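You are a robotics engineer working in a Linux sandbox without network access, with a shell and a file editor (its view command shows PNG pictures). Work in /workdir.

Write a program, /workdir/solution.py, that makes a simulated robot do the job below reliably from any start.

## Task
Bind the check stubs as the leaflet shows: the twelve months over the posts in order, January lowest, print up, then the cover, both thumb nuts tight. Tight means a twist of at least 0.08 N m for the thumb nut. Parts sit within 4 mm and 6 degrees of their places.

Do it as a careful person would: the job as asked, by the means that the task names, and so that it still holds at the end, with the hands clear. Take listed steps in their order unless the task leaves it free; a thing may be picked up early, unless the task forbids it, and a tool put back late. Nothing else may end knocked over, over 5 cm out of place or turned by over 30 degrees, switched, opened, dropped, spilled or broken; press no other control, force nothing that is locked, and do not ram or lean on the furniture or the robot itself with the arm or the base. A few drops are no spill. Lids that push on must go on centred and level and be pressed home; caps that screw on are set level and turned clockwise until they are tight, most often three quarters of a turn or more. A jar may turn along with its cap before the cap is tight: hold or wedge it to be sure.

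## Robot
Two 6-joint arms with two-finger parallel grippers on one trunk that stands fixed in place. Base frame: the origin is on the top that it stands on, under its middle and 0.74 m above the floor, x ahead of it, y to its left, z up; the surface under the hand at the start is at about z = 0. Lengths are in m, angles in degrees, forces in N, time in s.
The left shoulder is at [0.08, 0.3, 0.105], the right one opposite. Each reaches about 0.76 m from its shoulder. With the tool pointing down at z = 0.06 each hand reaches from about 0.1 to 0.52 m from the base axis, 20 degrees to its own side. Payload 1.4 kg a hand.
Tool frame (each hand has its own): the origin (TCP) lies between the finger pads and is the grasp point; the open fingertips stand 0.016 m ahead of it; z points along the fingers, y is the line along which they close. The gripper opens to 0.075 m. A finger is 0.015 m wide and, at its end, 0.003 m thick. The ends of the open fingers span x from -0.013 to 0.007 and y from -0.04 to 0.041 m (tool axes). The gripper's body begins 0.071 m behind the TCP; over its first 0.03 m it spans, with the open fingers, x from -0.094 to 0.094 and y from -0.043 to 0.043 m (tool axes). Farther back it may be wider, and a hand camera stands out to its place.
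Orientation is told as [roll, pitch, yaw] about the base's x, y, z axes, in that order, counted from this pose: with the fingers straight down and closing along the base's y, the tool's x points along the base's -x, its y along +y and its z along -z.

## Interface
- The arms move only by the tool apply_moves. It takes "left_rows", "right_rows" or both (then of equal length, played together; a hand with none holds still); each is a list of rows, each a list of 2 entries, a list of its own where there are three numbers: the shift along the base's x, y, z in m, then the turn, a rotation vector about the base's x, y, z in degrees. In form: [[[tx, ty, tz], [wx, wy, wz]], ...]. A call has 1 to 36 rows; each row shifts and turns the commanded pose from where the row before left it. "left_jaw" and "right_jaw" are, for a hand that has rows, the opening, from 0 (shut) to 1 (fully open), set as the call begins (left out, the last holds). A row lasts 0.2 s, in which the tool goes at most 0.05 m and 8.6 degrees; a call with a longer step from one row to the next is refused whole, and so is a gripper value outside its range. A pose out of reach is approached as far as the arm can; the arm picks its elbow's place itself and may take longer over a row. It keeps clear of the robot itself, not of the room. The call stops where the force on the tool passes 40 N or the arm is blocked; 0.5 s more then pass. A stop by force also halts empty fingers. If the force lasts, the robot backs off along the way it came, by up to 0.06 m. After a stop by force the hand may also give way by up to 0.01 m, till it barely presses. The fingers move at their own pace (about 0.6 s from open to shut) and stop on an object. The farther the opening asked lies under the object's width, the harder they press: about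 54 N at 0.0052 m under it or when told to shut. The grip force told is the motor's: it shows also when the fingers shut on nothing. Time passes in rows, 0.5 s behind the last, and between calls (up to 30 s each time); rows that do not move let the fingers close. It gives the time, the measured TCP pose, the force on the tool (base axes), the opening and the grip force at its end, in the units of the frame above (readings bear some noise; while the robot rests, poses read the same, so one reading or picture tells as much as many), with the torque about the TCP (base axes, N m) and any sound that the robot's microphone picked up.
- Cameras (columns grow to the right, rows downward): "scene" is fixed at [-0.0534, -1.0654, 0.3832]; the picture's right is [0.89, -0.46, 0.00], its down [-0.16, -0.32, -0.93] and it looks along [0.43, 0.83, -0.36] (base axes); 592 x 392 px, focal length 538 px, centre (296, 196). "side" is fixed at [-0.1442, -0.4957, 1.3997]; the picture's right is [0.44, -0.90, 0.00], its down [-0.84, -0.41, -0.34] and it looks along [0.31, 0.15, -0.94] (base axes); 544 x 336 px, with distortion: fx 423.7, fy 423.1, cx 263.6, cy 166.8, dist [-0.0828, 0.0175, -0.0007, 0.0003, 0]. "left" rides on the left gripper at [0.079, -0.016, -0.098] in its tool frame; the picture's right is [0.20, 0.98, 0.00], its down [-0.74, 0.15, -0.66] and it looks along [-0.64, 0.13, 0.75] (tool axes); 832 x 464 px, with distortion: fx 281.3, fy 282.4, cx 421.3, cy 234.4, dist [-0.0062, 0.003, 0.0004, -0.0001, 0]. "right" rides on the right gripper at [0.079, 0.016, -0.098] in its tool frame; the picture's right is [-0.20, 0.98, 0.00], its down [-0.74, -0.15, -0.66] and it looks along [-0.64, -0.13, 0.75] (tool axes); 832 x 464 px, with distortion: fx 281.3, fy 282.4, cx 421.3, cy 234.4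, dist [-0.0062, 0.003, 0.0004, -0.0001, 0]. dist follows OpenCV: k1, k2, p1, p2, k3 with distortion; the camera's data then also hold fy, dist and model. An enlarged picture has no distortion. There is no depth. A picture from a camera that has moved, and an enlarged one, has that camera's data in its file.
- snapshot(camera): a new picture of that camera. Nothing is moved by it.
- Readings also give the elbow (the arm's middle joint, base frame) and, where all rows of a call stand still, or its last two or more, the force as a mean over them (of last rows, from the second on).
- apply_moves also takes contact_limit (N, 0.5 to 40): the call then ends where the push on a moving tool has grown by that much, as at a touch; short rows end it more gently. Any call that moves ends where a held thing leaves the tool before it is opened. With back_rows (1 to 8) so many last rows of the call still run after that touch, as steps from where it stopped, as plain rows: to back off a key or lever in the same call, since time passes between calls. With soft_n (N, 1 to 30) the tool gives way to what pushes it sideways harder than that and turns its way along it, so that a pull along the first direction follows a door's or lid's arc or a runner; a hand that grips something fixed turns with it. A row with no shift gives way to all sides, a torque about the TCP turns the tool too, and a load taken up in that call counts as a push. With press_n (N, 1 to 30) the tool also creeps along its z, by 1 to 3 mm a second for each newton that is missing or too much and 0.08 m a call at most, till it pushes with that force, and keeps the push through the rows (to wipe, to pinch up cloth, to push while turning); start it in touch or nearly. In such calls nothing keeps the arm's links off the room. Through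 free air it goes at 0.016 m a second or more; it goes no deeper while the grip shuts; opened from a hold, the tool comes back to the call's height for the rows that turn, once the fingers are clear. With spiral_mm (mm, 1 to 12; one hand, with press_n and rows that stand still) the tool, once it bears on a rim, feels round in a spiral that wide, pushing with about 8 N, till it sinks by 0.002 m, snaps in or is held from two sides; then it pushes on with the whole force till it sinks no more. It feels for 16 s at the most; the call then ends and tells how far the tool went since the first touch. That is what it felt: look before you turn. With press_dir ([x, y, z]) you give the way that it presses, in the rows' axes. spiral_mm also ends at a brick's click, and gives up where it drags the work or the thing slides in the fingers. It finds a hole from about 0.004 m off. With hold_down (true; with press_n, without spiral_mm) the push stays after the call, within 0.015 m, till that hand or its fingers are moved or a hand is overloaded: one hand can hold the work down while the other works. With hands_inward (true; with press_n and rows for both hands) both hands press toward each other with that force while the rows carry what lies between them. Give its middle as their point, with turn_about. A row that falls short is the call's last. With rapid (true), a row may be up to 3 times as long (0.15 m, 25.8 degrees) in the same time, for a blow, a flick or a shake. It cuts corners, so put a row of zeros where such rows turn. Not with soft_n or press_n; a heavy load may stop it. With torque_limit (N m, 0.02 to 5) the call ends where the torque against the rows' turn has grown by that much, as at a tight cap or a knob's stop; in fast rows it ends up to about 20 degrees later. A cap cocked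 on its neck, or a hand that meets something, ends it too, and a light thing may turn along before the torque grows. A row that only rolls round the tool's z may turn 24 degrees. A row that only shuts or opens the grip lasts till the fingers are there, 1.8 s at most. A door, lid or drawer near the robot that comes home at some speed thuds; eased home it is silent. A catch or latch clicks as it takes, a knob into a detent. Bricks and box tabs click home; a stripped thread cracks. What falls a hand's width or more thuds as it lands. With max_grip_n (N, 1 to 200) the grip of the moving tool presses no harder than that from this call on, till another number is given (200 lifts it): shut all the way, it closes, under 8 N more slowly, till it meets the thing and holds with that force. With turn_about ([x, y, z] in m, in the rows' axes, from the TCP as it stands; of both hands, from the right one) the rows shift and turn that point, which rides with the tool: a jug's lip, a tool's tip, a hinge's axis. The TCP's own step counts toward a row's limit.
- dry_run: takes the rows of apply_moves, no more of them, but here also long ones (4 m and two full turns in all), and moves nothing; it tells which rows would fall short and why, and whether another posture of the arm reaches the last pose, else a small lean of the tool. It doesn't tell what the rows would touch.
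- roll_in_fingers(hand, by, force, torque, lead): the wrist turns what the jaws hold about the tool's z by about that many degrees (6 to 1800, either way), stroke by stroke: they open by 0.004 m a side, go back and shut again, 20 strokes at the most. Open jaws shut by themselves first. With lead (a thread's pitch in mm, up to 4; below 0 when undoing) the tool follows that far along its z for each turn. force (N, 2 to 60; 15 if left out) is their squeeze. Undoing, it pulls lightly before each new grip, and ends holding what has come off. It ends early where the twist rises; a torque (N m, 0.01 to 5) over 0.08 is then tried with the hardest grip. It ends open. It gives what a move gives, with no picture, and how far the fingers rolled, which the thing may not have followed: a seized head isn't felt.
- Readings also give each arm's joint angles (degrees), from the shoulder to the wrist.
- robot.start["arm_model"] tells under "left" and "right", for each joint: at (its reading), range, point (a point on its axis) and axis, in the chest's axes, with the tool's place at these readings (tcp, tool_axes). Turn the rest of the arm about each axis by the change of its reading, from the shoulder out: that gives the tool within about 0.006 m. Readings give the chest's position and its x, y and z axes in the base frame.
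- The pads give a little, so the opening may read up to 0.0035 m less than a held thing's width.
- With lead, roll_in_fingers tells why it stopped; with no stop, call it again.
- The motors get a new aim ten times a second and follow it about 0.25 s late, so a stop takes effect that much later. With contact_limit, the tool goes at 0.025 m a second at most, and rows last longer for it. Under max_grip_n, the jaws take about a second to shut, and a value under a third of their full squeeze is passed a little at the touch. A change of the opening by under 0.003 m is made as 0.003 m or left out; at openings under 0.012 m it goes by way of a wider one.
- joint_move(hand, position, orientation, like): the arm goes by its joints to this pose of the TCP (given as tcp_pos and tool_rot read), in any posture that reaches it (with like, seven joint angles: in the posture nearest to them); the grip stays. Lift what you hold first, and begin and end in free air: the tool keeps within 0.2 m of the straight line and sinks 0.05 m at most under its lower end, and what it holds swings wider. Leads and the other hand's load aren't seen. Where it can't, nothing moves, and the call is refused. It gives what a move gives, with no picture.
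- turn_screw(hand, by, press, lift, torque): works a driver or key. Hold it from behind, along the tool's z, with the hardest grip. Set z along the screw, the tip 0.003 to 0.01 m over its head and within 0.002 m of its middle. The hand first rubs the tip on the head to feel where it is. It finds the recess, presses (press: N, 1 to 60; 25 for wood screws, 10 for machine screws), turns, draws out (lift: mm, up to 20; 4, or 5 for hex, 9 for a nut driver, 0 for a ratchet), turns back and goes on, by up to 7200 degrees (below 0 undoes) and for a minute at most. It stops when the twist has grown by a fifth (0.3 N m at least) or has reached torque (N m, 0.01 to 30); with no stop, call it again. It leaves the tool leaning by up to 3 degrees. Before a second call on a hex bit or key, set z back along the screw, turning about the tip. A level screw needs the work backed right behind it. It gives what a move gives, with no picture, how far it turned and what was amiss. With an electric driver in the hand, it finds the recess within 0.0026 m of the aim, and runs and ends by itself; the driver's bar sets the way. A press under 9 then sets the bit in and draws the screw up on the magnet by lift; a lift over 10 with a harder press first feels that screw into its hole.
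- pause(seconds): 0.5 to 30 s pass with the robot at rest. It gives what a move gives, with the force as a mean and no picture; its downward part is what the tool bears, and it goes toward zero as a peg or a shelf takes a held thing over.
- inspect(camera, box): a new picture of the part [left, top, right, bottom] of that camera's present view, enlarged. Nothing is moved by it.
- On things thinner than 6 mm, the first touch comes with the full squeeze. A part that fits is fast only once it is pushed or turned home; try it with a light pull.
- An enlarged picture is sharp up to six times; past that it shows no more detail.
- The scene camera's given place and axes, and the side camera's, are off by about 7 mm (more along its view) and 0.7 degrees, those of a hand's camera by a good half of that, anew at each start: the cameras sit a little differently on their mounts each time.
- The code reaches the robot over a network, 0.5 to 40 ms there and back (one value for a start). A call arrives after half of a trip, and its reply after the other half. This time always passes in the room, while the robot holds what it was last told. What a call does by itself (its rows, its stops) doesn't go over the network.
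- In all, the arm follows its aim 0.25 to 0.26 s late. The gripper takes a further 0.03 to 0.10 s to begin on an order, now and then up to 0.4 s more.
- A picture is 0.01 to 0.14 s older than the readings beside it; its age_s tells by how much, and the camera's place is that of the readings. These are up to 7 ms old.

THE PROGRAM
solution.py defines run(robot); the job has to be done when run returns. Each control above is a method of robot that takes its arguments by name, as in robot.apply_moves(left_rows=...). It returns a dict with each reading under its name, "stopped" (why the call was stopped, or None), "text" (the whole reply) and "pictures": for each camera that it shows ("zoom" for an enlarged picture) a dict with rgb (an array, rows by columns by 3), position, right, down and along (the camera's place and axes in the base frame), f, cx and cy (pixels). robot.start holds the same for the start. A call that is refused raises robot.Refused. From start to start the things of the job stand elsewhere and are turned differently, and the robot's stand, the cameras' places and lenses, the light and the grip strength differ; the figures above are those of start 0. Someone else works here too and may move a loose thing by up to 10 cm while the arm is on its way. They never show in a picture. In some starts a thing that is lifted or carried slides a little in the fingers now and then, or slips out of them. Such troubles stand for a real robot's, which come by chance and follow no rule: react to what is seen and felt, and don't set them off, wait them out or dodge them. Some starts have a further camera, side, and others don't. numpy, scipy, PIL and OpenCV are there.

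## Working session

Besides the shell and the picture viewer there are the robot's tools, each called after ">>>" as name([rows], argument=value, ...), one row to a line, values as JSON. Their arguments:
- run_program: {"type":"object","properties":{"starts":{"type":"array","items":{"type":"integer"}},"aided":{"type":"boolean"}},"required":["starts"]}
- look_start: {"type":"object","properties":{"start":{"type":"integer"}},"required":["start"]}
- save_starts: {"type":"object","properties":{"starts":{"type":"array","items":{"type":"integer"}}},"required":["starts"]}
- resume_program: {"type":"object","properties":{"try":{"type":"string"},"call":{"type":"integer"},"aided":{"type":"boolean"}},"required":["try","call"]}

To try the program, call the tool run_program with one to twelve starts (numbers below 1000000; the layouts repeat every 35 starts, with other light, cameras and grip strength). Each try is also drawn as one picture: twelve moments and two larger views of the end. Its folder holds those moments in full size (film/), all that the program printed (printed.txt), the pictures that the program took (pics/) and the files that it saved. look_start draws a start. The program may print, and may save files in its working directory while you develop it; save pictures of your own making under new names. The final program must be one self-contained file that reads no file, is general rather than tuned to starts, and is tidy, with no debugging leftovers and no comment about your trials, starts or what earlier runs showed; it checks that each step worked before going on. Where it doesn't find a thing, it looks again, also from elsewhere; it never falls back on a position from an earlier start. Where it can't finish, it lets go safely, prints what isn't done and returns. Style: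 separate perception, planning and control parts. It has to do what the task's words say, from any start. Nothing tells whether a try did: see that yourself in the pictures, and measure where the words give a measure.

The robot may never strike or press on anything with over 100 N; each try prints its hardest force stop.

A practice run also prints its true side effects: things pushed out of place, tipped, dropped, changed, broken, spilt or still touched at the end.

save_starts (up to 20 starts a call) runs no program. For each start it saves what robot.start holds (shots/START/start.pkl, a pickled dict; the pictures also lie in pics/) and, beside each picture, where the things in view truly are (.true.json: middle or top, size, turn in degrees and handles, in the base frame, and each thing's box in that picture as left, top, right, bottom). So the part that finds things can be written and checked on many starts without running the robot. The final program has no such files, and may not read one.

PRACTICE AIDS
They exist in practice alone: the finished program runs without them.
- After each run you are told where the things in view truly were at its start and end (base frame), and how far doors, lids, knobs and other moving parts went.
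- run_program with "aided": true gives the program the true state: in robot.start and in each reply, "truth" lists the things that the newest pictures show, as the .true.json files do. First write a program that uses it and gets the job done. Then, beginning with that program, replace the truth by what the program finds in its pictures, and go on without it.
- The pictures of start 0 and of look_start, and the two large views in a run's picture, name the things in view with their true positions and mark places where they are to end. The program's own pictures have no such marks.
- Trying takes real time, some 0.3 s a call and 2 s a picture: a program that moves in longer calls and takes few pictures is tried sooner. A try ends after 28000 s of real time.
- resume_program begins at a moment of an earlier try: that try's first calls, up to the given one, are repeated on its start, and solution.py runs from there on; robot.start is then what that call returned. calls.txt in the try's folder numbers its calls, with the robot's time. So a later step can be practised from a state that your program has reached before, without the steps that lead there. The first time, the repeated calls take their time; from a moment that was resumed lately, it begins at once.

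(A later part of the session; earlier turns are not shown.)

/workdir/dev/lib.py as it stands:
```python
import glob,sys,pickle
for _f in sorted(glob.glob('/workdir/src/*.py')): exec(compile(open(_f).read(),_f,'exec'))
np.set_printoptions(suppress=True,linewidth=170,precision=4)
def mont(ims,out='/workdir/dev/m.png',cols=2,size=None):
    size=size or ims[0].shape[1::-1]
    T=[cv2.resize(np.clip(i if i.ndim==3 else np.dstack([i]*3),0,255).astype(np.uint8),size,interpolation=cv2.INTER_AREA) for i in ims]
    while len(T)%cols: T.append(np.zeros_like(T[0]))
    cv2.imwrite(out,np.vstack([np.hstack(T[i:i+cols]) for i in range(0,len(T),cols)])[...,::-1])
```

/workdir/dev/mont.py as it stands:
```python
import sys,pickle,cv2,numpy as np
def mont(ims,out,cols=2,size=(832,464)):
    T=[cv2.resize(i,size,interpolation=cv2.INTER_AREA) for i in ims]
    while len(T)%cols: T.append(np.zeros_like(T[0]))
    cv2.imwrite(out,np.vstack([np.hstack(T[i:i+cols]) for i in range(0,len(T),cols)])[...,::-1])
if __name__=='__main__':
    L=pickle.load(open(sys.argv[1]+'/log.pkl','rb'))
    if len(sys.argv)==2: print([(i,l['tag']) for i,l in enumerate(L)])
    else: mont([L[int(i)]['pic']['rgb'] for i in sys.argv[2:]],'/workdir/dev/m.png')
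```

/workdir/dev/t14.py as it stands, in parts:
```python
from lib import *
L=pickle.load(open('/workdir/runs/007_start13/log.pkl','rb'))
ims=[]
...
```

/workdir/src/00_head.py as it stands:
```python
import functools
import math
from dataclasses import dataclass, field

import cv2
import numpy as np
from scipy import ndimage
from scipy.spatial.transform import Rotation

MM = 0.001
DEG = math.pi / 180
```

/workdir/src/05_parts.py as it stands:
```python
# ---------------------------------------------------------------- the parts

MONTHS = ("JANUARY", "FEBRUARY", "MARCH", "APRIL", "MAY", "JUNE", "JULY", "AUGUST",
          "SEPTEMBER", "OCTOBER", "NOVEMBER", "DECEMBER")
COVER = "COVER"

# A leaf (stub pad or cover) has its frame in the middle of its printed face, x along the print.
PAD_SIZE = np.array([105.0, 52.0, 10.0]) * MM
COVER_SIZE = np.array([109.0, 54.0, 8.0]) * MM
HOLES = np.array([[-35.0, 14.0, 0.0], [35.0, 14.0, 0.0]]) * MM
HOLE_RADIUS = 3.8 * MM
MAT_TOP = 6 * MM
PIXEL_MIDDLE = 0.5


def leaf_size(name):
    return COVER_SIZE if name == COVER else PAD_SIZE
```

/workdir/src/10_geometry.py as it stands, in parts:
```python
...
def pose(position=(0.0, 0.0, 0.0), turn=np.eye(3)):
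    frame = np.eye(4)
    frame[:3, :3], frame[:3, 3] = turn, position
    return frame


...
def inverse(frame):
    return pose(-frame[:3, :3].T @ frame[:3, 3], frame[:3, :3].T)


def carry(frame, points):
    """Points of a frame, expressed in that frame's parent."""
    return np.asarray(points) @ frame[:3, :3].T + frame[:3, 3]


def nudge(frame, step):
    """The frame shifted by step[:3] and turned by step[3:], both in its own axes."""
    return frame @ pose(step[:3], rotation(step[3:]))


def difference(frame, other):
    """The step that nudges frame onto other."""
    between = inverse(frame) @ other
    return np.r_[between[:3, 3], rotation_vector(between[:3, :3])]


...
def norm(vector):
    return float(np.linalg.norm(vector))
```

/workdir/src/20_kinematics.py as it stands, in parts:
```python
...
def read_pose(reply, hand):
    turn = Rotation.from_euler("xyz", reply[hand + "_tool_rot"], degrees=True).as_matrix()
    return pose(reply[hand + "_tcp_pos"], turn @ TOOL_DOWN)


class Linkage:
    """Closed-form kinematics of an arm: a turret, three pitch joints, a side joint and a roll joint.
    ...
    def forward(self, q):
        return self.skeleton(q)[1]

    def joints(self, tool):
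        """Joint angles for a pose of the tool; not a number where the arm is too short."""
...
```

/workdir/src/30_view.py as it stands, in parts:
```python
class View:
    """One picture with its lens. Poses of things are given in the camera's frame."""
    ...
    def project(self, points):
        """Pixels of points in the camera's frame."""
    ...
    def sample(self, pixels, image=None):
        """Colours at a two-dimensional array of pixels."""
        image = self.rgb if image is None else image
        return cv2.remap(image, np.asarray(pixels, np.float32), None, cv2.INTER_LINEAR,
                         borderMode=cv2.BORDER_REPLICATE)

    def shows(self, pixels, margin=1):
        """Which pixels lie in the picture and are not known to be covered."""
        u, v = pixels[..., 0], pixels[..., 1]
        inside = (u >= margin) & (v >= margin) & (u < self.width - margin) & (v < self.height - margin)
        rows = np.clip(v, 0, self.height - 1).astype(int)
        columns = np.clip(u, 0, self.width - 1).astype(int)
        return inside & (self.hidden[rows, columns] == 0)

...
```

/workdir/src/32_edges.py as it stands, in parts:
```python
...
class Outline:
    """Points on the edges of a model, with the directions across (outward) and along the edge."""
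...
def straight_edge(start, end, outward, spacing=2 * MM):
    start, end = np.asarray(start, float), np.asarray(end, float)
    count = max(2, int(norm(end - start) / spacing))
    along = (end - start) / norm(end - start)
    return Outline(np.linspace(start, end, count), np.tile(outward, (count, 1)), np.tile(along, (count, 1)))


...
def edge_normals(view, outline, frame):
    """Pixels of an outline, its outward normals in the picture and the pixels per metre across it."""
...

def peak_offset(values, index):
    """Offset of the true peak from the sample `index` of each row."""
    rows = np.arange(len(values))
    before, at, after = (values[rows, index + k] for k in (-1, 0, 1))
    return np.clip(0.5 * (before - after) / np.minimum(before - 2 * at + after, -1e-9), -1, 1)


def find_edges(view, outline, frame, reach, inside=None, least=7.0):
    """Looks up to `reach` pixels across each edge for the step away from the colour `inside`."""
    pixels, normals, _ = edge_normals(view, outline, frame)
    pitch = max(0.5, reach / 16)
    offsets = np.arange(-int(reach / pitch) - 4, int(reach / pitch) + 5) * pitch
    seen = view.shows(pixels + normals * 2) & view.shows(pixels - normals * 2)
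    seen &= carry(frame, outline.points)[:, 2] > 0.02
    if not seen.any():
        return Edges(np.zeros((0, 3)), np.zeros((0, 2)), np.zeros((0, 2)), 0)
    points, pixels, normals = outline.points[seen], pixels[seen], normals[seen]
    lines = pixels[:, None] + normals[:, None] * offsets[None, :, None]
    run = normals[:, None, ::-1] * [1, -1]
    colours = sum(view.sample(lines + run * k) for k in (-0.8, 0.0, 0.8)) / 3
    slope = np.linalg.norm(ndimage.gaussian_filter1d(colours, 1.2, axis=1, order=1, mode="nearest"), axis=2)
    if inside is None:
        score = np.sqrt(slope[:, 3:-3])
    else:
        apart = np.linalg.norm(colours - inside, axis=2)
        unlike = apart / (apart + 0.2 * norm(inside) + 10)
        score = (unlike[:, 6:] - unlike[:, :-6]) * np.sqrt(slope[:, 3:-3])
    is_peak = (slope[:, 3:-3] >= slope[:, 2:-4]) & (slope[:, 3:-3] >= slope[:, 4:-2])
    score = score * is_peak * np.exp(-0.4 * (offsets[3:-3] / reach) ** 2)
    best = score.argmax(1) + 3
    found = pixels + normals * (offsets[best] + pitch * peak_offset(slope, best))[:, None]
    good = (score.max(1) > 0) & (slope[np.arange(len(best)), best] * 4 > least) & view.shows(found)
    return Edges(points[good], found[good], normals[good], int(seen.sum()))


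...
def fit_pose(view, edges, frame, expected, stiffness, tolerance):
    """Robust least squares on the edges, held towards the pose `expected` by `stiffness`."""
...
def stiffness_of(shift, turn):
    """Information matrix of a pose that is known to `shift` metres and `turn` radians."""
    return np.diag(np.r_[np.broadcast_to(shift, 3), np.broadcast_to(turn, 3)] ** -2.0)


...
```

View /workdir/dev/m.png

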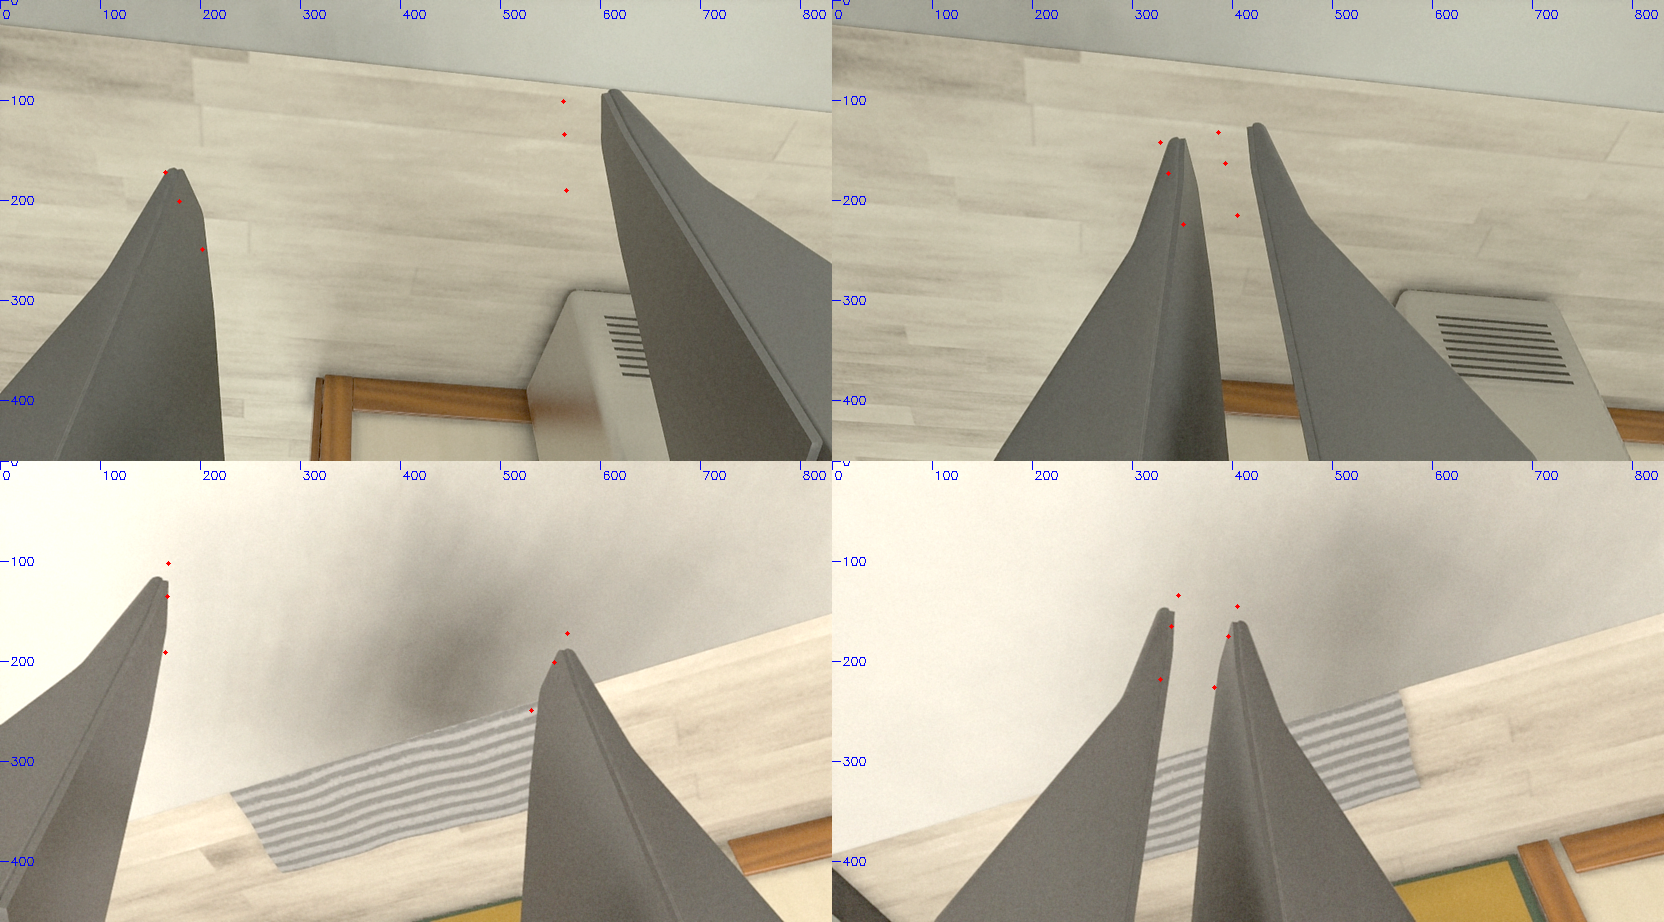

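```bash
cd /workdir/dev; cat > t15.py <<'E'
from lib import *
from scipy.optimize import least_squares
L=pickle.load(open('/workdir/runs/007_start13/log.pkl','rb'))
# hand-picked: (picture, side, vertex, pixel)
O=[(1,1,'A',601,93),(1,1,'B',618,90),(1,1,'C',706,179),(1,1,'E',601,142),(1,-1,'A',183,170),(1,-1,'B',170,169),(1,-1,'C',107,270),(1,-1,'E',203,213),
(7,1,'A',415,127),(7,1,'B',429,124),(7,1,'C',477,214),(7,-1,'A',353,139),(7,-1,'B',339,138),(7,-1,'C',302,244),(7,-1,'E',366,185),
(9,-1,'A',168,120),(9,-1,'B',154,116),(9,-1,'C',83,201),(9,-1,'E',167,165),(9,1,'A',559,190),(9,1,'B',572,189),(9,1,'C',632,286),(9,1,'E',540,231),
(15,-1,'A',342,151),(15,-1,'B',328,147),(15,-1,'C',290,239),(15,1,'A',401,162),(15,1,'B',414,161),(15,1,'C',453,263),(15,1,'E',388,207),
(0,1,'D',692,301),(0,1,'H',711,329),(0,1,'I',617,340),(0,1,'J',597,309),(4,1,'D',590,774-464),(4,1,'H',603,804-464),(4,1,'I',516,812-464),(0,-1,'D',247,334),(4,-1,'D',305,804-464),(0,-1,'J',298,352)]
names='ABCEDHIJ'; V=[View(l['pic']) for l in L]; M={h:inverse(read_pose(L[i]['read'],h))@V[i].told for h,i in(('right',0),('left',8))}
print(M['right'])
def res(x):
    r=[]
    for i,s,n,u,v in O:
        h=L[i]['cam']; p=x[12+3*names.index(n):][:3]*MM; w=L[i]['read'][h+'_width']; m=x[:6] if h=='right' else x[6:12]
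        C=nudge(M[h],np.r_[m[:3]*MM,m[3:]*DEG]); r+=list((V[i].project(carry(inverse(C),[p[0],s*(w/2+p[1]),p[2]]))-[u,v])/1.2)
    return np.r_[r,x[:3]/4,x[3:6]/.4,x[6:9]/4,x[9:12]/.4,(x[14]-16)/.1,(x[12]-5)/.1]
x0=np.r_[np.zeros(12),np.tile([5,3,0],len(names))]
s=least_squares(res,x0,loss='soft_l1'); print(s.x[:12].round(2)); print({n:s.x[12+3*i:][:3].round(1) for i,n in enumerate(names)}); print(s.fun.round(1))
E
python t15.py; python - <<'E'
import sys; sys.path.insert(0,'/workdir/dev')
from lib import *
ims=[]
for s in range(0,35,3):
    st=pickle.load(open(f'/workdir/shots/{s}/start.pkl','rb')); ims.append(st['pictures']['right']['rgb'][120:464,160:760]); print(s,st['pictures']['right']['f'],st['pictures']['right']['cx'],st['pictures']['right']['cy'],st['pictures']['right']['rgb'].shape,end='; ')
mont(ims,cols=4,size=(400,230))
E
```

```text
[[-0.2042 -0.7384 -0.6427  0.0787]
 [ 0.9789 -0.1544 -0.1336  0.0168]
 [-0.0006 -0.6565  0.7543 -0.0983]
 [ 0.      0.      0.      1.    ]]
[-4.02  1.23  7.11 -0.13 -0.26  0.03 -1.13 -1.28 -1.83  0.07  0.57 -0.22]
{'A': array([ 5. ,  0.1, 16. ]), 'B': array([ 5.2,  2.7, 16.3]), 'C': array([ 4.5,  8. , -9.7]), 'E': array([-5.1, -0. , 15.6]), 'D': array([ -6.6,  31.1, -45.5]), 'H': array([  4.9,  25.5, -60.5]), 'I': array([  5.7,   5.5, -61.1]), 'J': array([ -3.8,   8.8, -47.9])}
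[  1.1   0.8  -0.4  -0.9  -2.7  -0.5   0.8   2.3   0.2  -0.8  -0.1   0.2  -0.1   3.3   0.1  -0.4   0.6   0.3   0.8  -1.2   0.1   0.4   0.2  -0.4  -0.1   0.8  -0.7  -1.
  -0.   -0.1   0.3   0.3   0.3  -0.2  -0.4   1.3  -0.1   1.7   0.4  -0.2  -0.1   0.8   0.2   3.4   0.2  -0.9   0.2   0.1   0.8  -0.2  -0.1  -2.8  -0.4  -0.4  -0.1   0.7
  -0.6  -1.3  -0.4  -2.3 -15.1  -0.9   0.    0.2  -0.1  -0.7   0.1   1.6   0.4  -0.6  -0.   -0.2   0.1   0.8  -0.6  11.3  -0.1   0.9  -0.1  -6.7  -1.    0.3   1.8  -0.3
  -0.7   0.1  -0.3  -0.3  -0.5   0.2   1.4  -0.5  -0.    0. ]
0 281.3 421.3 234.4 (464, 832, 3); 3 281.3 421.3 234.4 (464, 832, 3); 6 281.3 421.3 234.4 (464, 832, 3); 9 281.3 421.3 234.4 (464, 832, 3); 12 281.3 421.3 234.4 (464, 832, 3); 15 281.3 421.3 234.4 (464, 832, 3); 18 281.3 421.3 234.4 (464, 832, 3); 21 281.3 421.3 234.4 (464, 832, 3); 24 281.3 421.3 234.4 (464, 832, 3); 27 281.3 421.3 234.4 (464, 832, 3); 30 281.3 421.3 234.4 (464, 832, 3); 33 281.3 421.3 234.4 (464, 832, 3); 
```

View /workdir/dev/m.png

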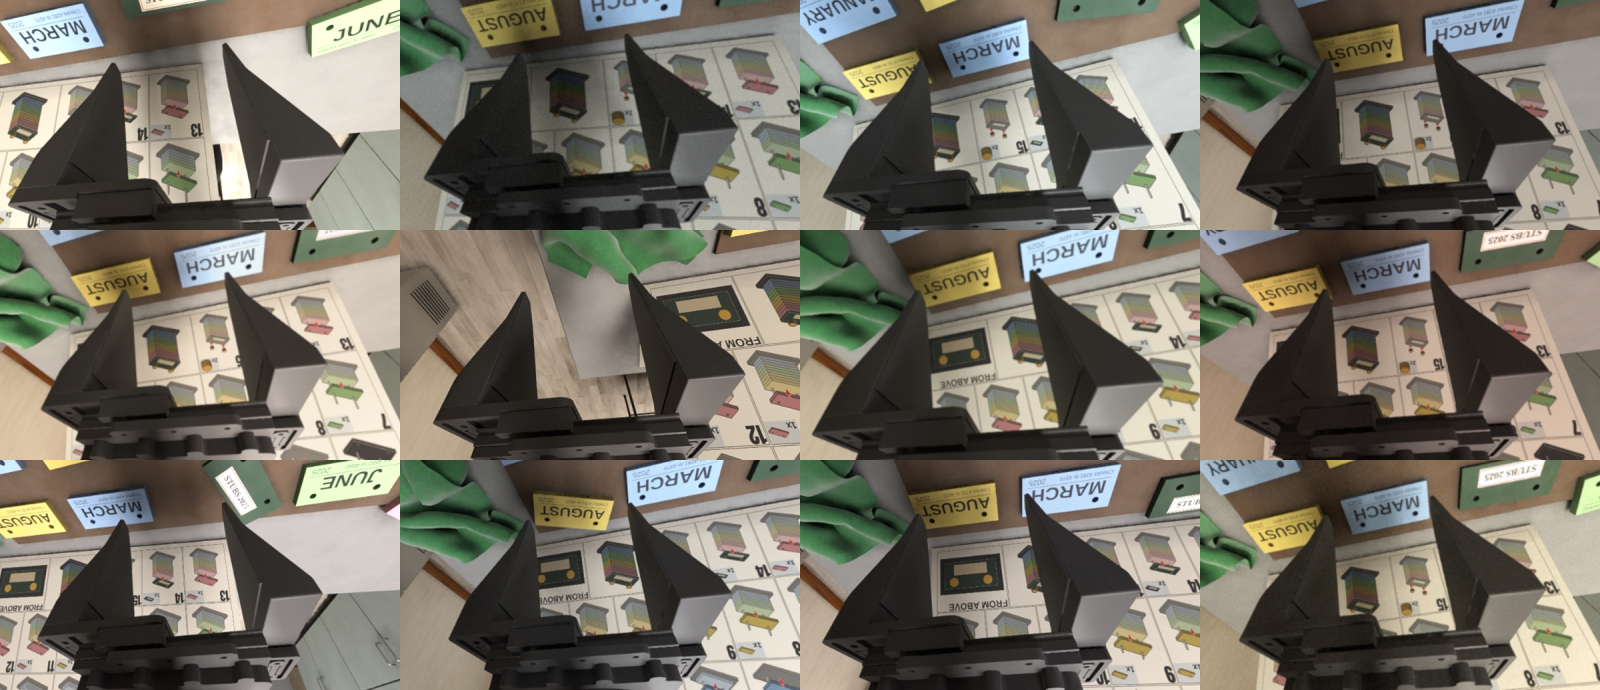

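```bash
cd /workdir; python - <<'E'
import re
p='src/32_edges.py'; s=open(p).read()
s=s.replace('''def peak_offset(values, index):
    """Offset of the true peak from the sample `index` of each row."""
    rows = np.arange(len(values))
    before, at, after = (values[rows, index + k] for k in (-1, 0, 1))
    return np.clip(0.5 * (before - after) / np.minimum(before - 2 * at + after, -1e-9), -1, 1)
''','''def peak_near(values, index):
    """For each row, the place of the peak at or next to the sample `index`, in fractions of a sample."""
    rows = np.arange(len(values))
    index = index - 1 + np.argmax([values[rows, index + k] for k in (-1, 0, 1)], axis=0)
    before, at, after = (values[rows, index + k] for k in (-1, 0, 1))
    return index + np.clip(0.5 * (before - after) / np.minimum(before - 2 * at + after, -1e-9), -1, 1)


def steepness(colours):
    """How fast the colours change along each row."""
    return np.linalg.norm(ndimage.gaussian_filter1d(colours, 1.2, axis=1, order=1, mode="nearest"), axis=2)
''')
s=s.replace('''    slope = np.linalg.norm(ndimage.gaussian_filter1d(colours, 1.2, axis=1, order=1, mode="nearest"), axis=2)
    if inside''','''    slope = steepness(colours)
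    if inside''')
s=s.replace('''    found = pixels + normals * (offsets[best] + pitch * peak_offset(slope, best))[:, None]
''','''    found = pixels + normals * (offsets[0] + pitch * peak_near(steepness(colours ** GAMMA), best))[:, None]
''')
open(p,'w').write(s)
p='src/05_parts.py'; s=open(p).read()
s=s.replace("PIXEL_MIDDLE = 0.5\n","")
open(p,'w').write(s)
p='src/30_view.py'; s=open(p).read()
s='''# ================================================================ perception

PIXEL_MIDDLE = 0.5
GAMMA = 2.2


'''+s
open(p,'w').write(s)
E
cd dev; cat > t16.py <<'E'
from lib import *
from scipy.optimize import least_squares
L=pickle.load(open('/workdir/runs/007_start13/log.pkl','rb'))
V=[View(l['pic']) for l in L]; M={h:inverse(read_pose(L[i]['read'],h))@V[i].told for h,i in(('right',0),('left',8))}
P0=np.array([[5,0,16],[5,2.7,16.2],[4.5,8,-9.7],[4,26,-42],[-5,0,16],[-11,0,-5],[-21,0,-40]],float)
segs=[(1,2,Y),(2,3,Y),(4,5,-X),(5,6,-X),(0,4,Z),(0,1,Z)]
def outline(P,w):
    o=None
    for s in(-1,1):
        Q=np.c_[P[:,0],s*(P[:,1]+w*500),P[:,2]]*MM
        for k,(a,b,out) in enumerate(segs):
            n=[10,12,8,12,4,2][k]; t=(np.arange(n)+1)/(n+1); al=(Q[b]-Q[a])/norm(Q[b]-Q[a])
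            e=Outline(Q[a]+t[:,None]*(Q[b]-Q[a]),np.tile(out*[1,s,1],(n,1)),np.tile(al,(n,1))); o=e if o is None else o+e
    return o
x=np.r_[[-4.02,1.23,7.11,-0.13,-0.26,0.03,-1.13,-1.28,-1.83,0.07,0.57,-0.22],P0.ravel()]
def cam(x,h):
    m=x[:6] if h=='right' else x[6:12]; return inverse(nudge(M[h],np.r_[m[:3]*MM,m[3:]*DEG]))
sig=np.array([[.01,.01,.01],[1,1,1],[2,3,3],[3,5,.01],[2,.01,.01],[5,.01,5],[5,.01,.01]]).ravel()
for reach in(10,6,3,2):
    obs=[]
    for l,v in zip(L,V):
        h=l['cam']; w=l['read'][h+'_width']; o=outline(x[12:].reshape(-1,3),w); F=cam(x,h); k=v.focal[0]/281
        px=v.project(carry(F,o.points)); e=find_edges(v,o,F,reach*k,np.median(v.sample(v.project(carry(F,[[[0,w/2+.003,-.01],[0,-w/2-.003,-.01]]])))[0],0))
        idx=[np.argmin(np.linalg.norm(o.points-p,axis=1)) for p in e.points]; obs.append((v,h,w,idx,e,k))
    def res(x):
        r=[((v.project(carry(cam(x,h),outline(x[12:].reshape(-1,3),w).points[idx]))-e.pixels)*e.normals).sum(1)/k/.3 for v,h,w,idx,e,k in obs]
        return np.r_[np.concatenate(r),x[:12]/np.tile([4,4,6,.4,.4,.4],2),(x[12:]-P0.ravel())/sig]
    s=least_squares(res,x,loss='cauchy'); x=s.x; print(reach,np.percentile(np.abs(s.fun)*.3,[50,80,95]))
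print(x[:12].round(2)); print(x[12:].reshape(-1,3).round(1))
ims=[]
for i in(0,1,7,9):
    v,h,w,idx,e,k=obs[i]; im=np.clip((v.rgb/255)**.6*255,0,255).astype(np.uint8).copy()
    for p in v.project(carry(cam(x,h),outline(x[12:].reshape(-1,3),w).points)): cv2.circle(im,tuple(int(round(a)) for a in p),1,(255,0,0),-1)
    ims.append(im)
mont(ims,size=(666,370))
E
python t16.py
```

```text
10 [0.0859 0.1804 6.1001]
6 [0.0703 0.139  1.3018]
3 [0.0643 0.1291 0.3151]
2 [0.0631 0.1264 0.2988]
[-4.81  1.11  6.83 -0.16  0.1   0.06  0.01 -1.03 -2.24  0.15  0.18 -0.1 ]
[[  5.    0.   16. ]
 [  5.6   2.8  17.1]
 [  5.8   7.7 -11.4]
 [  6.   20.3 -42. ]
 [ -5.2   0.   16. ]
 [-17.7   0.    2.4]
 [-56.3   2.6 -40. ]]
```

View /workdir/dev/m.png

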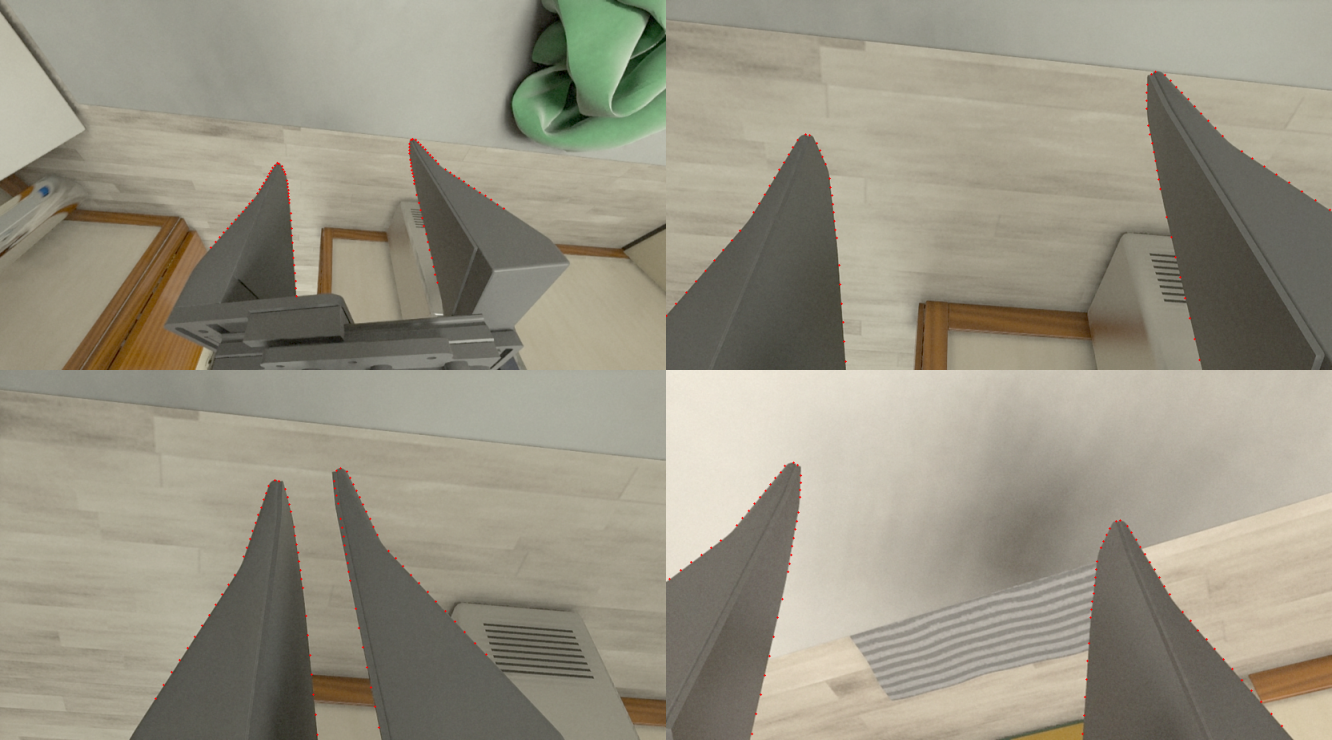

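```bash
cd /workdir; cat > src/38_fingers.py <<'E'
# A finger's corners: along the tool's x, outward from its gripping face, along the tool's z.
FINGER_TIP = np.array([[5.0, 0.0, 16.0], [-5.2, 0.0, 16.0], [5.6, 2.8, 17.1]]) * MM
FINGER_FRONT = np.array([[5.6, 2.8, 17.1], [5.8, 7.7, -11.4], [6.0, 20.3, -42.0]]) * MM
FINGER_BACK = np.array([[-5.2, 0.0, 16.0], [-17.7, 0.0, 2.4], [-51.7, 2.3, -35.0]]) * MM
FINGER_ROOT = np.array([[6.0, 27.0, -61.0], [6.0, 0.0, -61.0], [-60.0, 0.0, -46.0], [-7.0, 32.0, -46.0]]) * MM
FULL_OPENING = 75 * MM


def finger_points(corners, side, opening):
    return (corners + Y * opening / 2) * [1, side, 1]


def camera_mount(hand):
    """Where a hand's camera is meant to be, in the tool's frame."""
    side = 1 if hand == "right" else -1
    axes = np.array([[-0.2031 * side, -0.7384, -0.6430], [0.9792, -0.1533 * side, -0.1332 * side], [0, -0.6567, 0.7542]])
    return pose((0.0784, 0.0163 * side, -0.098), Rotation.from_matrix(axes).as_matrix())


def finger_outline(opening):
    edges = []
    for side in (-1, 1):
        for corners, outward in ((FINGER_FRONT, Y * side), (FINGER_BACK, -X), (FINGER_TIP[:2], Z), (FINGER_TIP[::2], Z)):
            points = finger_points(corners, side, opening)
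            for start, end in zip(points, points[1:]):
                edges.append(straight_edge(0.85 * start + 0.15 * end, 0.15 * start + 0.85 * end, outward))
    return functools.reduce(Outline.__add__, edges)


def hide_gripper(view, tool, opening):
    """Marks the pixels that the gripper covers; `tool` is its pose in the camera's frame."""
    view.hide(carry(tool, box_corners((-60 * MM, -55 * MM, -85 * MM), (6 * MM, 55 * MM, -59 * MM))))
    for side in (-1, 1):
        knuckle = np.array([FINGER_FRONT[1], FINGER_FRONT[1] * [1, 0, 1], FINGER_BACK[1]])
        for piece in (np.vstack([FINGER_TIP, knuckle]), np.vstack([knuckle, FINGER_ROOT])):
            view.hide(carry(tool, finger_points(piece, side, opening)))


def fit_fingers(view, tool, opening):
    """The tool's pose in the camera's frame, from a picture with the fingers dark on a lighter ground."""
    outline = finger_outline(opening)
    light = cv2.GaussianBlur(np.log(view.rgb.mean(2) + 20), (0, 0), 1.0)
    shifts = np.stack(np.meshgrid(*[np.arange(-48.0, 49.0, 1.5)] * 2), -1).reshape(-1, 1, 2)
    guesses = []
    for depth in np.arange(-20, 21, 2.5) * MM:
        frame = pose(Z * depth) @ tool
        pixels, normals, _ = edge_normals(view, outline, frame)
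        rise = view.sample(pixels + shifts + 2 * normals, light) - view.sample(pixels + shifts - 2 * normals, light)
        score = np.clip(rise, -0.1, 0.4).mean(1)
        shift = shifts[score.argmax(), 0] / view.focal * frame[2, 3]
        guesses.append((score.max(), pose(np.r_[shift, 0.0]) @ frame))
    fit = Fit(max(guesses, key=lambda guess: guess[0])[1], np.zeros((6, 6)), 0.0, 0)
    inner = [finger_points(np.array([5.8, 3.0, -8.0]) * MM, side, opening) for side in (-1, 1)]
    for reach in (7.0, 4.0, 2.5, 1.5):
        colour = view.sample(view.project(carry(fit.frame, inner))[None])[0].mean(0)
        edges = find_edges(view, outline, fit.frame, reach, colour)
        fit = fit_pose(view, edges, fit.frame, tool, stiffness_of(8 * MM, 0.5 * DEG), max(0.6, 0.45 * reach))
    return fit
E
python - <<'E'
p='/workdir/src/30_view.py'; s=open(p).read()
s=s.replace('''    def shows(self''','''    def hide(self, corners):
        """Marks what lies behind the convex body with these corners."""
        if corners[:, 2].min() > 5 * MM:
            hull = cv2.convexHull(np.round(np.clip(self.project(corners), -9000, 9000)).astype(np.int32))
            cv2.fillConvexPoly(self.hidden, hull, 1)
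            cv2.polylines(self.hidden, [hull], True, 1, 3)

    def shows(self''')
open(p,'w').write(s)
p='/workdir/src/10_geometry.py'; s=open(p).read()
s+='''

def box_corners(low, high):
    return np.array(list(itertools.product(*zip(low, high))))
'''
open(p,'w').write(s)
p='/workdir/src/00_head.py'; s=open(p).read()
s=s.replace("import functools\n","import functools\nimport itertools\n")
open(p,'w').write(s)
E
cd dev; cat > t17.py <<'E'
from lib import *
import time
R=[]; ims=[]
for s in range(35):
    st=pickle.load(open(f'/workdir/shots/{s}/start.pkl','rb'))
    for h in('left','right'):
        v=View(st['pictures'][h]); M=camera_mount(h); d0=difference(M,inverse(read_pose(st,h))@v.told); t=time.time()
        f=fit_fingers(v,inverse(M),st[h+'_width']); d=difference(M,inverse(f.frame)); R.append(np.r_[d[:3]/MM,d[3:]/DEG,f.support,d0[:3]/MM,d0[3:]/DEG,h=='left'])
        if s in(3,15):
            hide_gripper(v,f.frame,st[h+'_width']); im=v.rgb.copy(); im[...,0]+=60*v.hidden; ims.append(im)
R=np.array(R); print(time.time()-t); print(R[:,6].round(2))
for h in(0,1): G=R[(R[:,-1]==h)&(R[:,6]>.6)]; print(len(G),G.mean(0).round(2),G.std(0).round(2),np.abs(G).max(0).round(1),sep='\n')
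mont(ims,size=(666,370))
E
python t17.py
```

```text
0.2621266841888428
[0.95 0.99 0.95 0.94 0.99 0.96 1.   0.92 0.95 0.84 0.98 0.98 0.96 0.94 0.96 0.97 0.94 0.88 0.97 0.82 0.99 0.89 0.98 0.97 0.97 0.96 0.99 0.91 0.96 0.93 0.99 0.98 0.99
 1.   0.98 0.99 0.98 0.96 0.97 0.99 0.97 0.95 0.98 0.98 0.98 0.99 0.97 0.97 0.96 0.97 0.98 0.83 0.97 0.9  0.97 0.9  0.99 0.94 0.96 0.88 0.98 1.   0.97 0.97 0.97 0.94
 0.96 0.88 0.97 0.89]
35
[-0.17 -0.45  0.62  0.04 -0.01  0.03  0.94 -0.02 -0.13 -0.27  0.01  0.01 -0.    0.  ]
[2.32 2.45 5.1  0.18 0.17 0.22 0.05 0.37 0.63 0.34 0.05 0.05 0.07 0.  ]
[ 4.9  6.6 11.3  0.4  0.3  0.5  1.   0.7  3.2  1.   0.1  0.1  0.2  0. ]
35
[-0.09 -0.96 -0.44  0.08 -0.    0.04  0.97  0.04 -0.34  0.02  0.   -0.    0.02  1.  ]
[2.6  2.32 4.67 0.18 0.16 0.22 0.01 0.14 0.26 0.15 0.05 0.05 0.06 0.  ]
[6.8 4.8 8.8 0.5 0.4 0.6 1.  0.4 1.5 0.4 0.1 0.1 0.2 1. ]
```

View /workdir/dev/m.png

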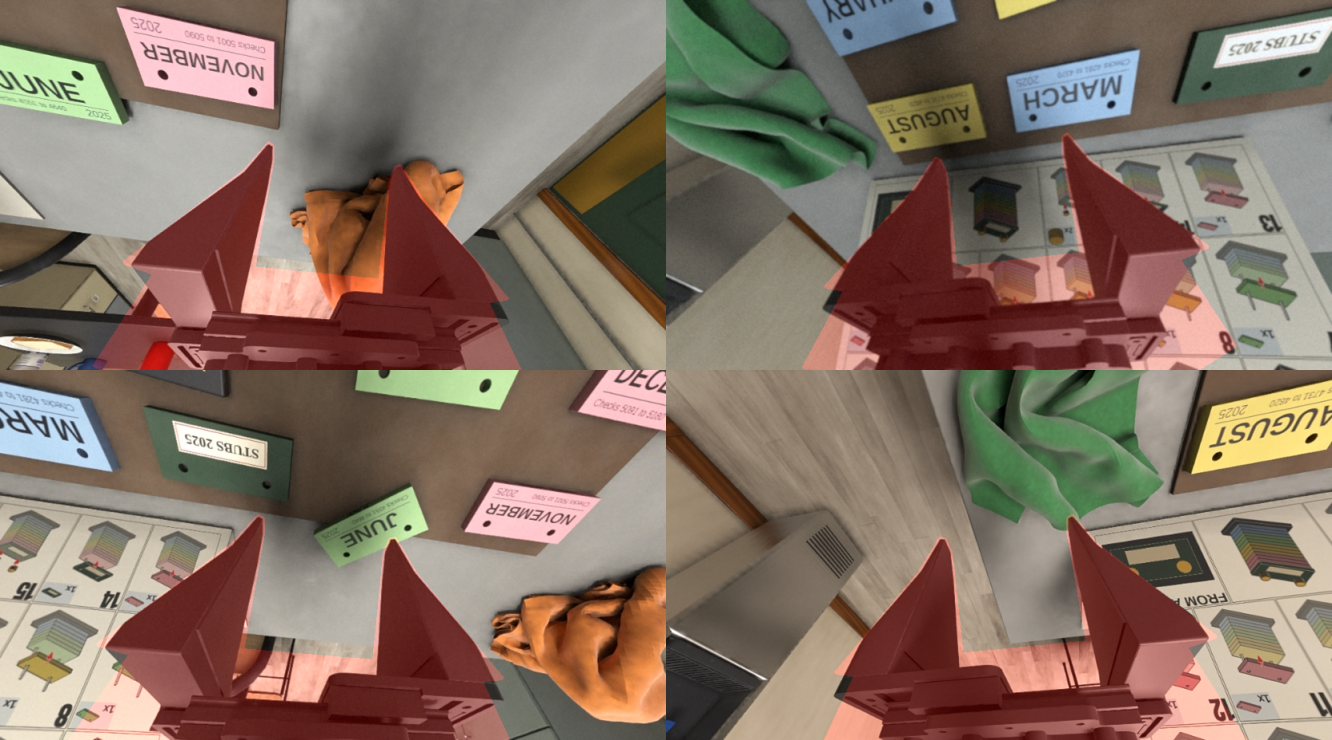

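```bash
cd /workdir/dev; python - <<'E'
from lib import *
for s in range(35):
    st=pickle.load(open(f'/workdir/shots/{s}/start.pkl','rb'))
    for h in('left','right'):
        v=View(st['pictures'][h]); M=camera_mount(h); d0=(inverse(read_pose(st,h))@v.told-M)[:3,3]/MM
        if norm(d0)>.9: print(s,h,d0.round(1),st[h+'_tcp_pos'],st['pictures'][h].get('age_s'))
print(st['pictures']['right'].keys(), st['pictures']['right']['position'], st['pictures']['right']['right'])
for run in('005_start13','006_start48','007_start13'):
    L=pickle.load(open(f'/workdir/runs/{run}/log.pkl','rb'))
    D=np.array([difference(camera_mount(l['cam']),inverse(read_pose(l['read'],l['cam']))@View(l['pic']).told) for l in L if l['cam'] in('left','right')])*[1e3,1e3,1e3,57.3,57.3,57.3]
    print(run,D.mean(0).round(2),D.std(0).round(2),np.abs(D).max(0).round(2))
print(L[0]['read'].keys())
E
```

```text
3 right [ 2.6 -0.2  1.9] [0.3981, -0.2971, 0.1203] 0.028
5 right [ 1.   0.  -0.3] [0.3987, -0.2978, 0.1207] 0.035
9 left [ 0.8 -0.   0.5] [0.3961, 0.2971, 0.1138] 0.118
19 right [ 0.6  0.8 -0.3] [0.3967, -0.2975, 0.122] 0.031
21 right [ 0.9  0.5 -0.1] [0.3973, -0.2971, 0.1237] 0.043
30 left [ 1.  -0.1  1.2] [0.3968, 0.2968, 0.1131] 0.024
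31 right [ 0.9  0.2 -0.5] [0.3975, -0.2973, 0.121] 0.136
33 right [ 0.9 -0.4 -0.2] [0.3984, -0.2969, 0.119] 0.037
dict_keys(['position', 'right', 'down', 'along', 'f', 'cx', 'cy', 'fy', 'dist', 'model', 'age_s', 'rgb']) [ 0.3219 -0.2811  0.2209] [ 0.203   0.9792 -0.0036]
005_start13 [ 0.15 -0.26 -0.    0.   -0.05  0.04] [0.43 0.54 0.37 0.05 0.04 0.04] [0.75 1.07 0.64 0.09 0.12 0.1 ]
006_start48 [-0.   -0.04 -0.05  0.    0.    0.  ] [0.4  0.32 0.26 0.05 0.04 0.04] [0.79 0.78 0.57 0.09 0.09 0.1 ]
007_start13 [ 0.2  -0.24 -0.16 -0.01 -0.05  0.04] [0.29 0.18 0.3  0.02 0.02 0.04] [0.5  0.51 0.49 0.04 0.07 0.12]
dict_keys(['stopped', 'clock', 'left_tcp_pos', 'left_tool_rot', 'left_wrist_force', 'left_mean force', 'left_torque', 'left_width', 'left_grasp_force', 'left_joint angles', 'left_elbow', 'right_tcp_pos', 'right_tool_rot', 'right_wrist_force', 'right_mean force', 'right_torque', 'right_width', 'right_grasp_force', 'right_joint angles', 'right_elbow', "right joints allow a turn about the tool's z of", 'chest position', 'chest axes'])
```

```bash
cd /workdir/dev; cat t7.py | head -12; python - <<'E'
from lib import *
out,truth=pickle.load(open('/workdir/dev/obs_006_start48.pkl','rb')); out=[o for o in out if len(o['obs'])>=2]
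D,M,P=pickle.load(open('/workdir/dev/ba_006_start48.pkl','rb'))
st=pickle.load(open('/workdir/shots/13/start.pkl','rb')); lk=Linkage(st,'right'); Mt=camera_mount('right')
R=[]
for o,d in zip(out,D):
    if o['tag']!='fine': continue
    q=np.radians(o['read']['right_joint angles'])[JOINTS]; q[4]-=math.pi/2
    T=read_pose(o['read'],'right'); 
    R.append([(d['C']@inverse(Mt))[:3,3],(d['told']@inverse(Mt))[:3,3],T[:3,3],lk.forward(q)[:3,3],lk.joints(d['told']@inverse(Mt))[:3]/DEG*MM,lk.joints(d['C']@inverse(Mt))[:3]/DEG*MM])
R=np.array(R)/MM
for k in(1,2,3): print(k,(R[:,k]-R[:,0]).std(0), (R[:,k]-R[:,1]).std(0))
E=R[:,5]-R[:,4]; E-=E.mean(0)
for a,e,t in zip(R[:,4]-R[0,4],E,R[:,1]-R[0,1]): print(t.round(1),a.round(2),e.round(2))
E
```

```text
from lib import *
import sys
run=sys.argv[1]
L=pickle.load(open(f'/workdir/runs/{run}/log.pkl','rb'))
truth={}
for l in L:
    for t in l['truth'] or []: truth[t['name']]=t
out=[]
for l in L:
    if l['cam'] not in('right','left') or l['box']: continue
    v=View(l['pic']); plan=PlanView(v,v.told,.016); obs={}
    for g in leaf_guesses(v,v.told,plan):
1 [0.3688 0.4041 0.1212] [0. 0. 0.]
2 [0.3678 0.3844 0.1296] [0.1298 0.1167 0.1086]
3 [0.3537 0.3776 0.1853] [0.2355 0.1933 0.1634]
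[0. 0. 0.] [0. 0. 0.] [ 0.23  0.03 -0.03]
[ 0.6 -0.4 -0.3] [-0.12  0.08 -0.04] [ 0.15 -0.04  0.05]
[ 2.1 -0.  -1.4] [-0.2   0.41 -0.18] [ 0.06 -0.05  0.07]
[ 5.3  0.  -0.1] [-0.52  0.95 -1.11] [0.1  0.   0.03]
[ 4.2  0.2 -1.8] [-0.38  0.82 -0.59] [-0.01  0.06 -0.13]
[ 2.8  0.5 -1.5] [-0.18  0.87 -0.73] [-0.19  0.02  0.05]
[ 1.5  0.9 -1.6] [-0.03  0.68 -0.47] [-0.1  -0.    0.03]
[-1.6  0.5 -2.6] [ 0.23 -0.    0.57] [-0.09  0.05 -0.06]
[-0.7  0.7 -2. ] [0.15 0.09 0.35] [-0.03 -0.01 -0.03]
[-0.7  2.1 -0.8] [0.35 0.16 0.01] [-0.12  0.01 -0.03]
[-0.9  4.5 -0.6] [ 0.67  0.48 -0.43] [-0.07  0.01 -0.01]
[-0.9  6.1 -0.5] [ 0.89  0.66 -0.66] [-0.08  0.04 -0.07]
[-0.1  5.1 -0.5] [ 0.68  0.64 -0.63] [0.09 0.   0.03]
[-0.5  3.5 -2.3] [ 0.52  0.51 -0.1 ] [ 0.12  0.03 -0.03]
[ 0.5  1.2 -2.3] [0.12 0.37 0.07] [0.12 0.   0.02]
[-0.3 -0.7 -1.5] [-0.04  0.05  0.26] [-0.01  0.02 -0.04]
[-0.3 -0.6 -1.2] [-0.03  0.04  0.21] [-0.02  0.05 -0.09]
[-0.1 -0.3  1.1] [-0.02  0.18 -0.49] [-0.03 -0.03  0.06]
[-0.3 -0.7  4.5] [-0.05  0.15 -1.24] [-0.01 -0.08  0.13]
[-0.1 -0.7  5.8] [-0.07  0.29 -1.73] [ 0.05 -0.12  0.13]
[-0.3  0.1  5.2] [ 0.06  0.31 -1.61] [-0.09  0.01 -0.03]
[-0.2 -0.1  0.8] [ 0.02  0.29 -0.57] [-0.    0.09 -0.11]
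[-0.2  0.2 -1.2] [ 0.05  0.25 -0.06] [-0.08 -0.01  0.04]
[-0.1  0.3 -3.5] [0.05 0.23 0.52] [-0.02 -0.03  0.01]
[-0.3  0.2 -3.5] [0.06 0.24 0.49] [ 0.   -0.05  0.02]
```

```bash
cd /workdir; python dev/mont.py runs/005_start13; python - <<'E'
import pickle
L=pickle.load(open('/workdir/runs/005_start13/log.pkl','rb'))
for i,l in enumerate(L): print(i,l['tag'],l['cam'],l['box'],l['read']['right_tcp_pos'],l['read']['right_tool_rot'])
E
```

```text
[(0, 'look'), (1, 'look'), (2, 'look'), (3, 'look'), (4, 'leaf'), (5, 'leaf'), (6, 'leafz'), (7, 'tip_full'), (8, 'tip'), (9, 'grip_full'), (10, 'grip'), (11, 'x'), (12, 'x'), (13, 'grip_full'), (14, 'grip'), (15, 'x'), (16, 'grip_full'), (17, 'grip'), (18, 'jan_full'), (19, 'jan'), (20, 'nut_full'), (21, 'nut')]
0 look right None [0.4352, -0.1596, 0.3429] [32.1, 35.1, -69.8]
1 look right None [0.2643, -0.0235, 0.4114] [31.6, 43.8, -53.6]
2 look right None [0.3267, -0.2696, 0.3698] [24.2, 43.9, -114.0]
3 look right None [0.1888, -0.0662, 0.3685] [24.0, 44.2, -58.4]
4 leaf right None [0.4682, -0.2973, 0.5278] [88.4, -89.7, -88.0]
5 leaf right None [0.394, -0.272, 0.287] [-0.6, -45.6, 5.4]
6 leafz right [150, 0, 690, 300] [0.394, -0.272, 0.287] [-0.6, -45.6, 5.4]
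7 tip_full right None [0.3197, -0.0958, 0.1903] [0.1, -19.5, 89.6]
8 tip right [np.float64(291.7438963815805), np.float64(78.0253572009988), np.float64(431.7438963815805), np.float64(156.10228027792186)] [0.3197, -0.0958, 0.1903] [0.1, -19.5, 89.6]
9 grip_full scene None [0.3197, -0.0958, 0.1903] [0.1, -19.5, 89.6]
10 grip scene [np.float64(195.01970108834922), np.float64(97.57886591143934), np.float64(375.0197010883492), np.float64(216.76805510062854)] [0.3197, -0.0958, 0.1903] [0.1, -19.5, 89.6]
11 x right None [0.3009, -0.1992, 0.2001] [-0.1, -24.9, 60.6]
12 x right None [0.2995, -0.2503, 0.1505] [-0.4, -0.6, 89.7]
13 grip_full scene None [0.2995, -0.2503, 0.1505] [-0.4, -0.6, 89.7]
14 grip scene [np.float64(224.66291382182277), np.float64(119.418861430949), np.float64(364.66291382182277), np.float64(212.1215641336517)] [0.2995, -0.2503, 0.1505] [-0.4, -0.6, 89.7]
15 x right None [0.2981, -0.2496, 0.1494] [0.4, 0.2, 0.4]
16 grip_full scene None [0.2981, -0.2496, 0.1494] [0.4, 0.2, 0.4]
17 grip scene [np.float64(224.66291382182277), np.float64(119.418861430949), np.float64(364.66291382182277), np.float64(212.1215641336517)] [0.2981, -0.2496, 0.1494] [0.4, 0.2, 0.4]
18 jan_full right None [0.3499, -0.3785, 0.0707] [-0.4, 30.0, -90.4]
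19 jan right [np.float64(260.22228298824945), np.float64(116.76885448195442), np.float64(600.2222829882494), np.float64(306.38423909733905)] [0.3499, -0.3785, 0.0707] [-0.4, 30.0, -90.4]
20 nut_full right None [0.21, -0.2023, 0.0518] [-0.4, -20.1, 90.2]
21 nut right [np.float64(356.02124311598755), np.float64(156.628382681244), np.float64(496.02124311598755), np.float64(234.7053057581671)] [0.21, -0.2023, 0.0518] [-0.4, -20.1, 90.2]
```

```bash
cd /workdir/dev; cat > t18.py <<'E'
from lib import *
L=pickle.load(open('/workdir/runs/005_start13/log.pkl','rb')); st=pickle.load(open('/workdir/shots/13/start.pkl','rb')); lk=Linkage(st,'right')
print(lk.lengths,lk.hand,lk.shoulder,lk.limits/DEG)
ims=[]
for i in(14,17):
    l=L[i]; v=View(l['pic']); T=read_pose(l['read'],'right'); F=inverse(v.told)@T; im=np.clip((v.rgb/255)**.6*255,0,255).astype(np.uint8).copy()
    pt=lambda p:tuple(int(round(a)) for a in v.project(carry(F,np.array(p)*MM)))
    if i==14:
        for x in range(-100,121,20):
            for z in range(-200,21,20): cv2.circle(im,pt([x,0,z]),3 if x==0 or z==0 else 1,(255,0,0),-1)
    else:
        for y in range(-60,61,20):
            for z in range(-200,21,20): cv2.circle(im,pt([0,y,z]),3 if y==0 or z==0 else 1,(255,0,0),-1)
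    ims.append(im)
ims+= [cv2.resize(L[8]['pic']['rgb'],ims[0].shape[1::-1]),cv2.resize(L[7]['pic']['rgb'],ims[0].shape[1::-1])]
mont(ims,size=(760,500))
E
python t18.py
```

```text
[0.264  0.2522 0.074 ] [ 0.0441 -0.      0.1663] [0.02  0.    0.105] [[-148.  173.]
 [ -88.  118.]
 [   2.  175.]
 [ -88.   88.]
 [ -88.   88.]
 [-118.  118.]]
```

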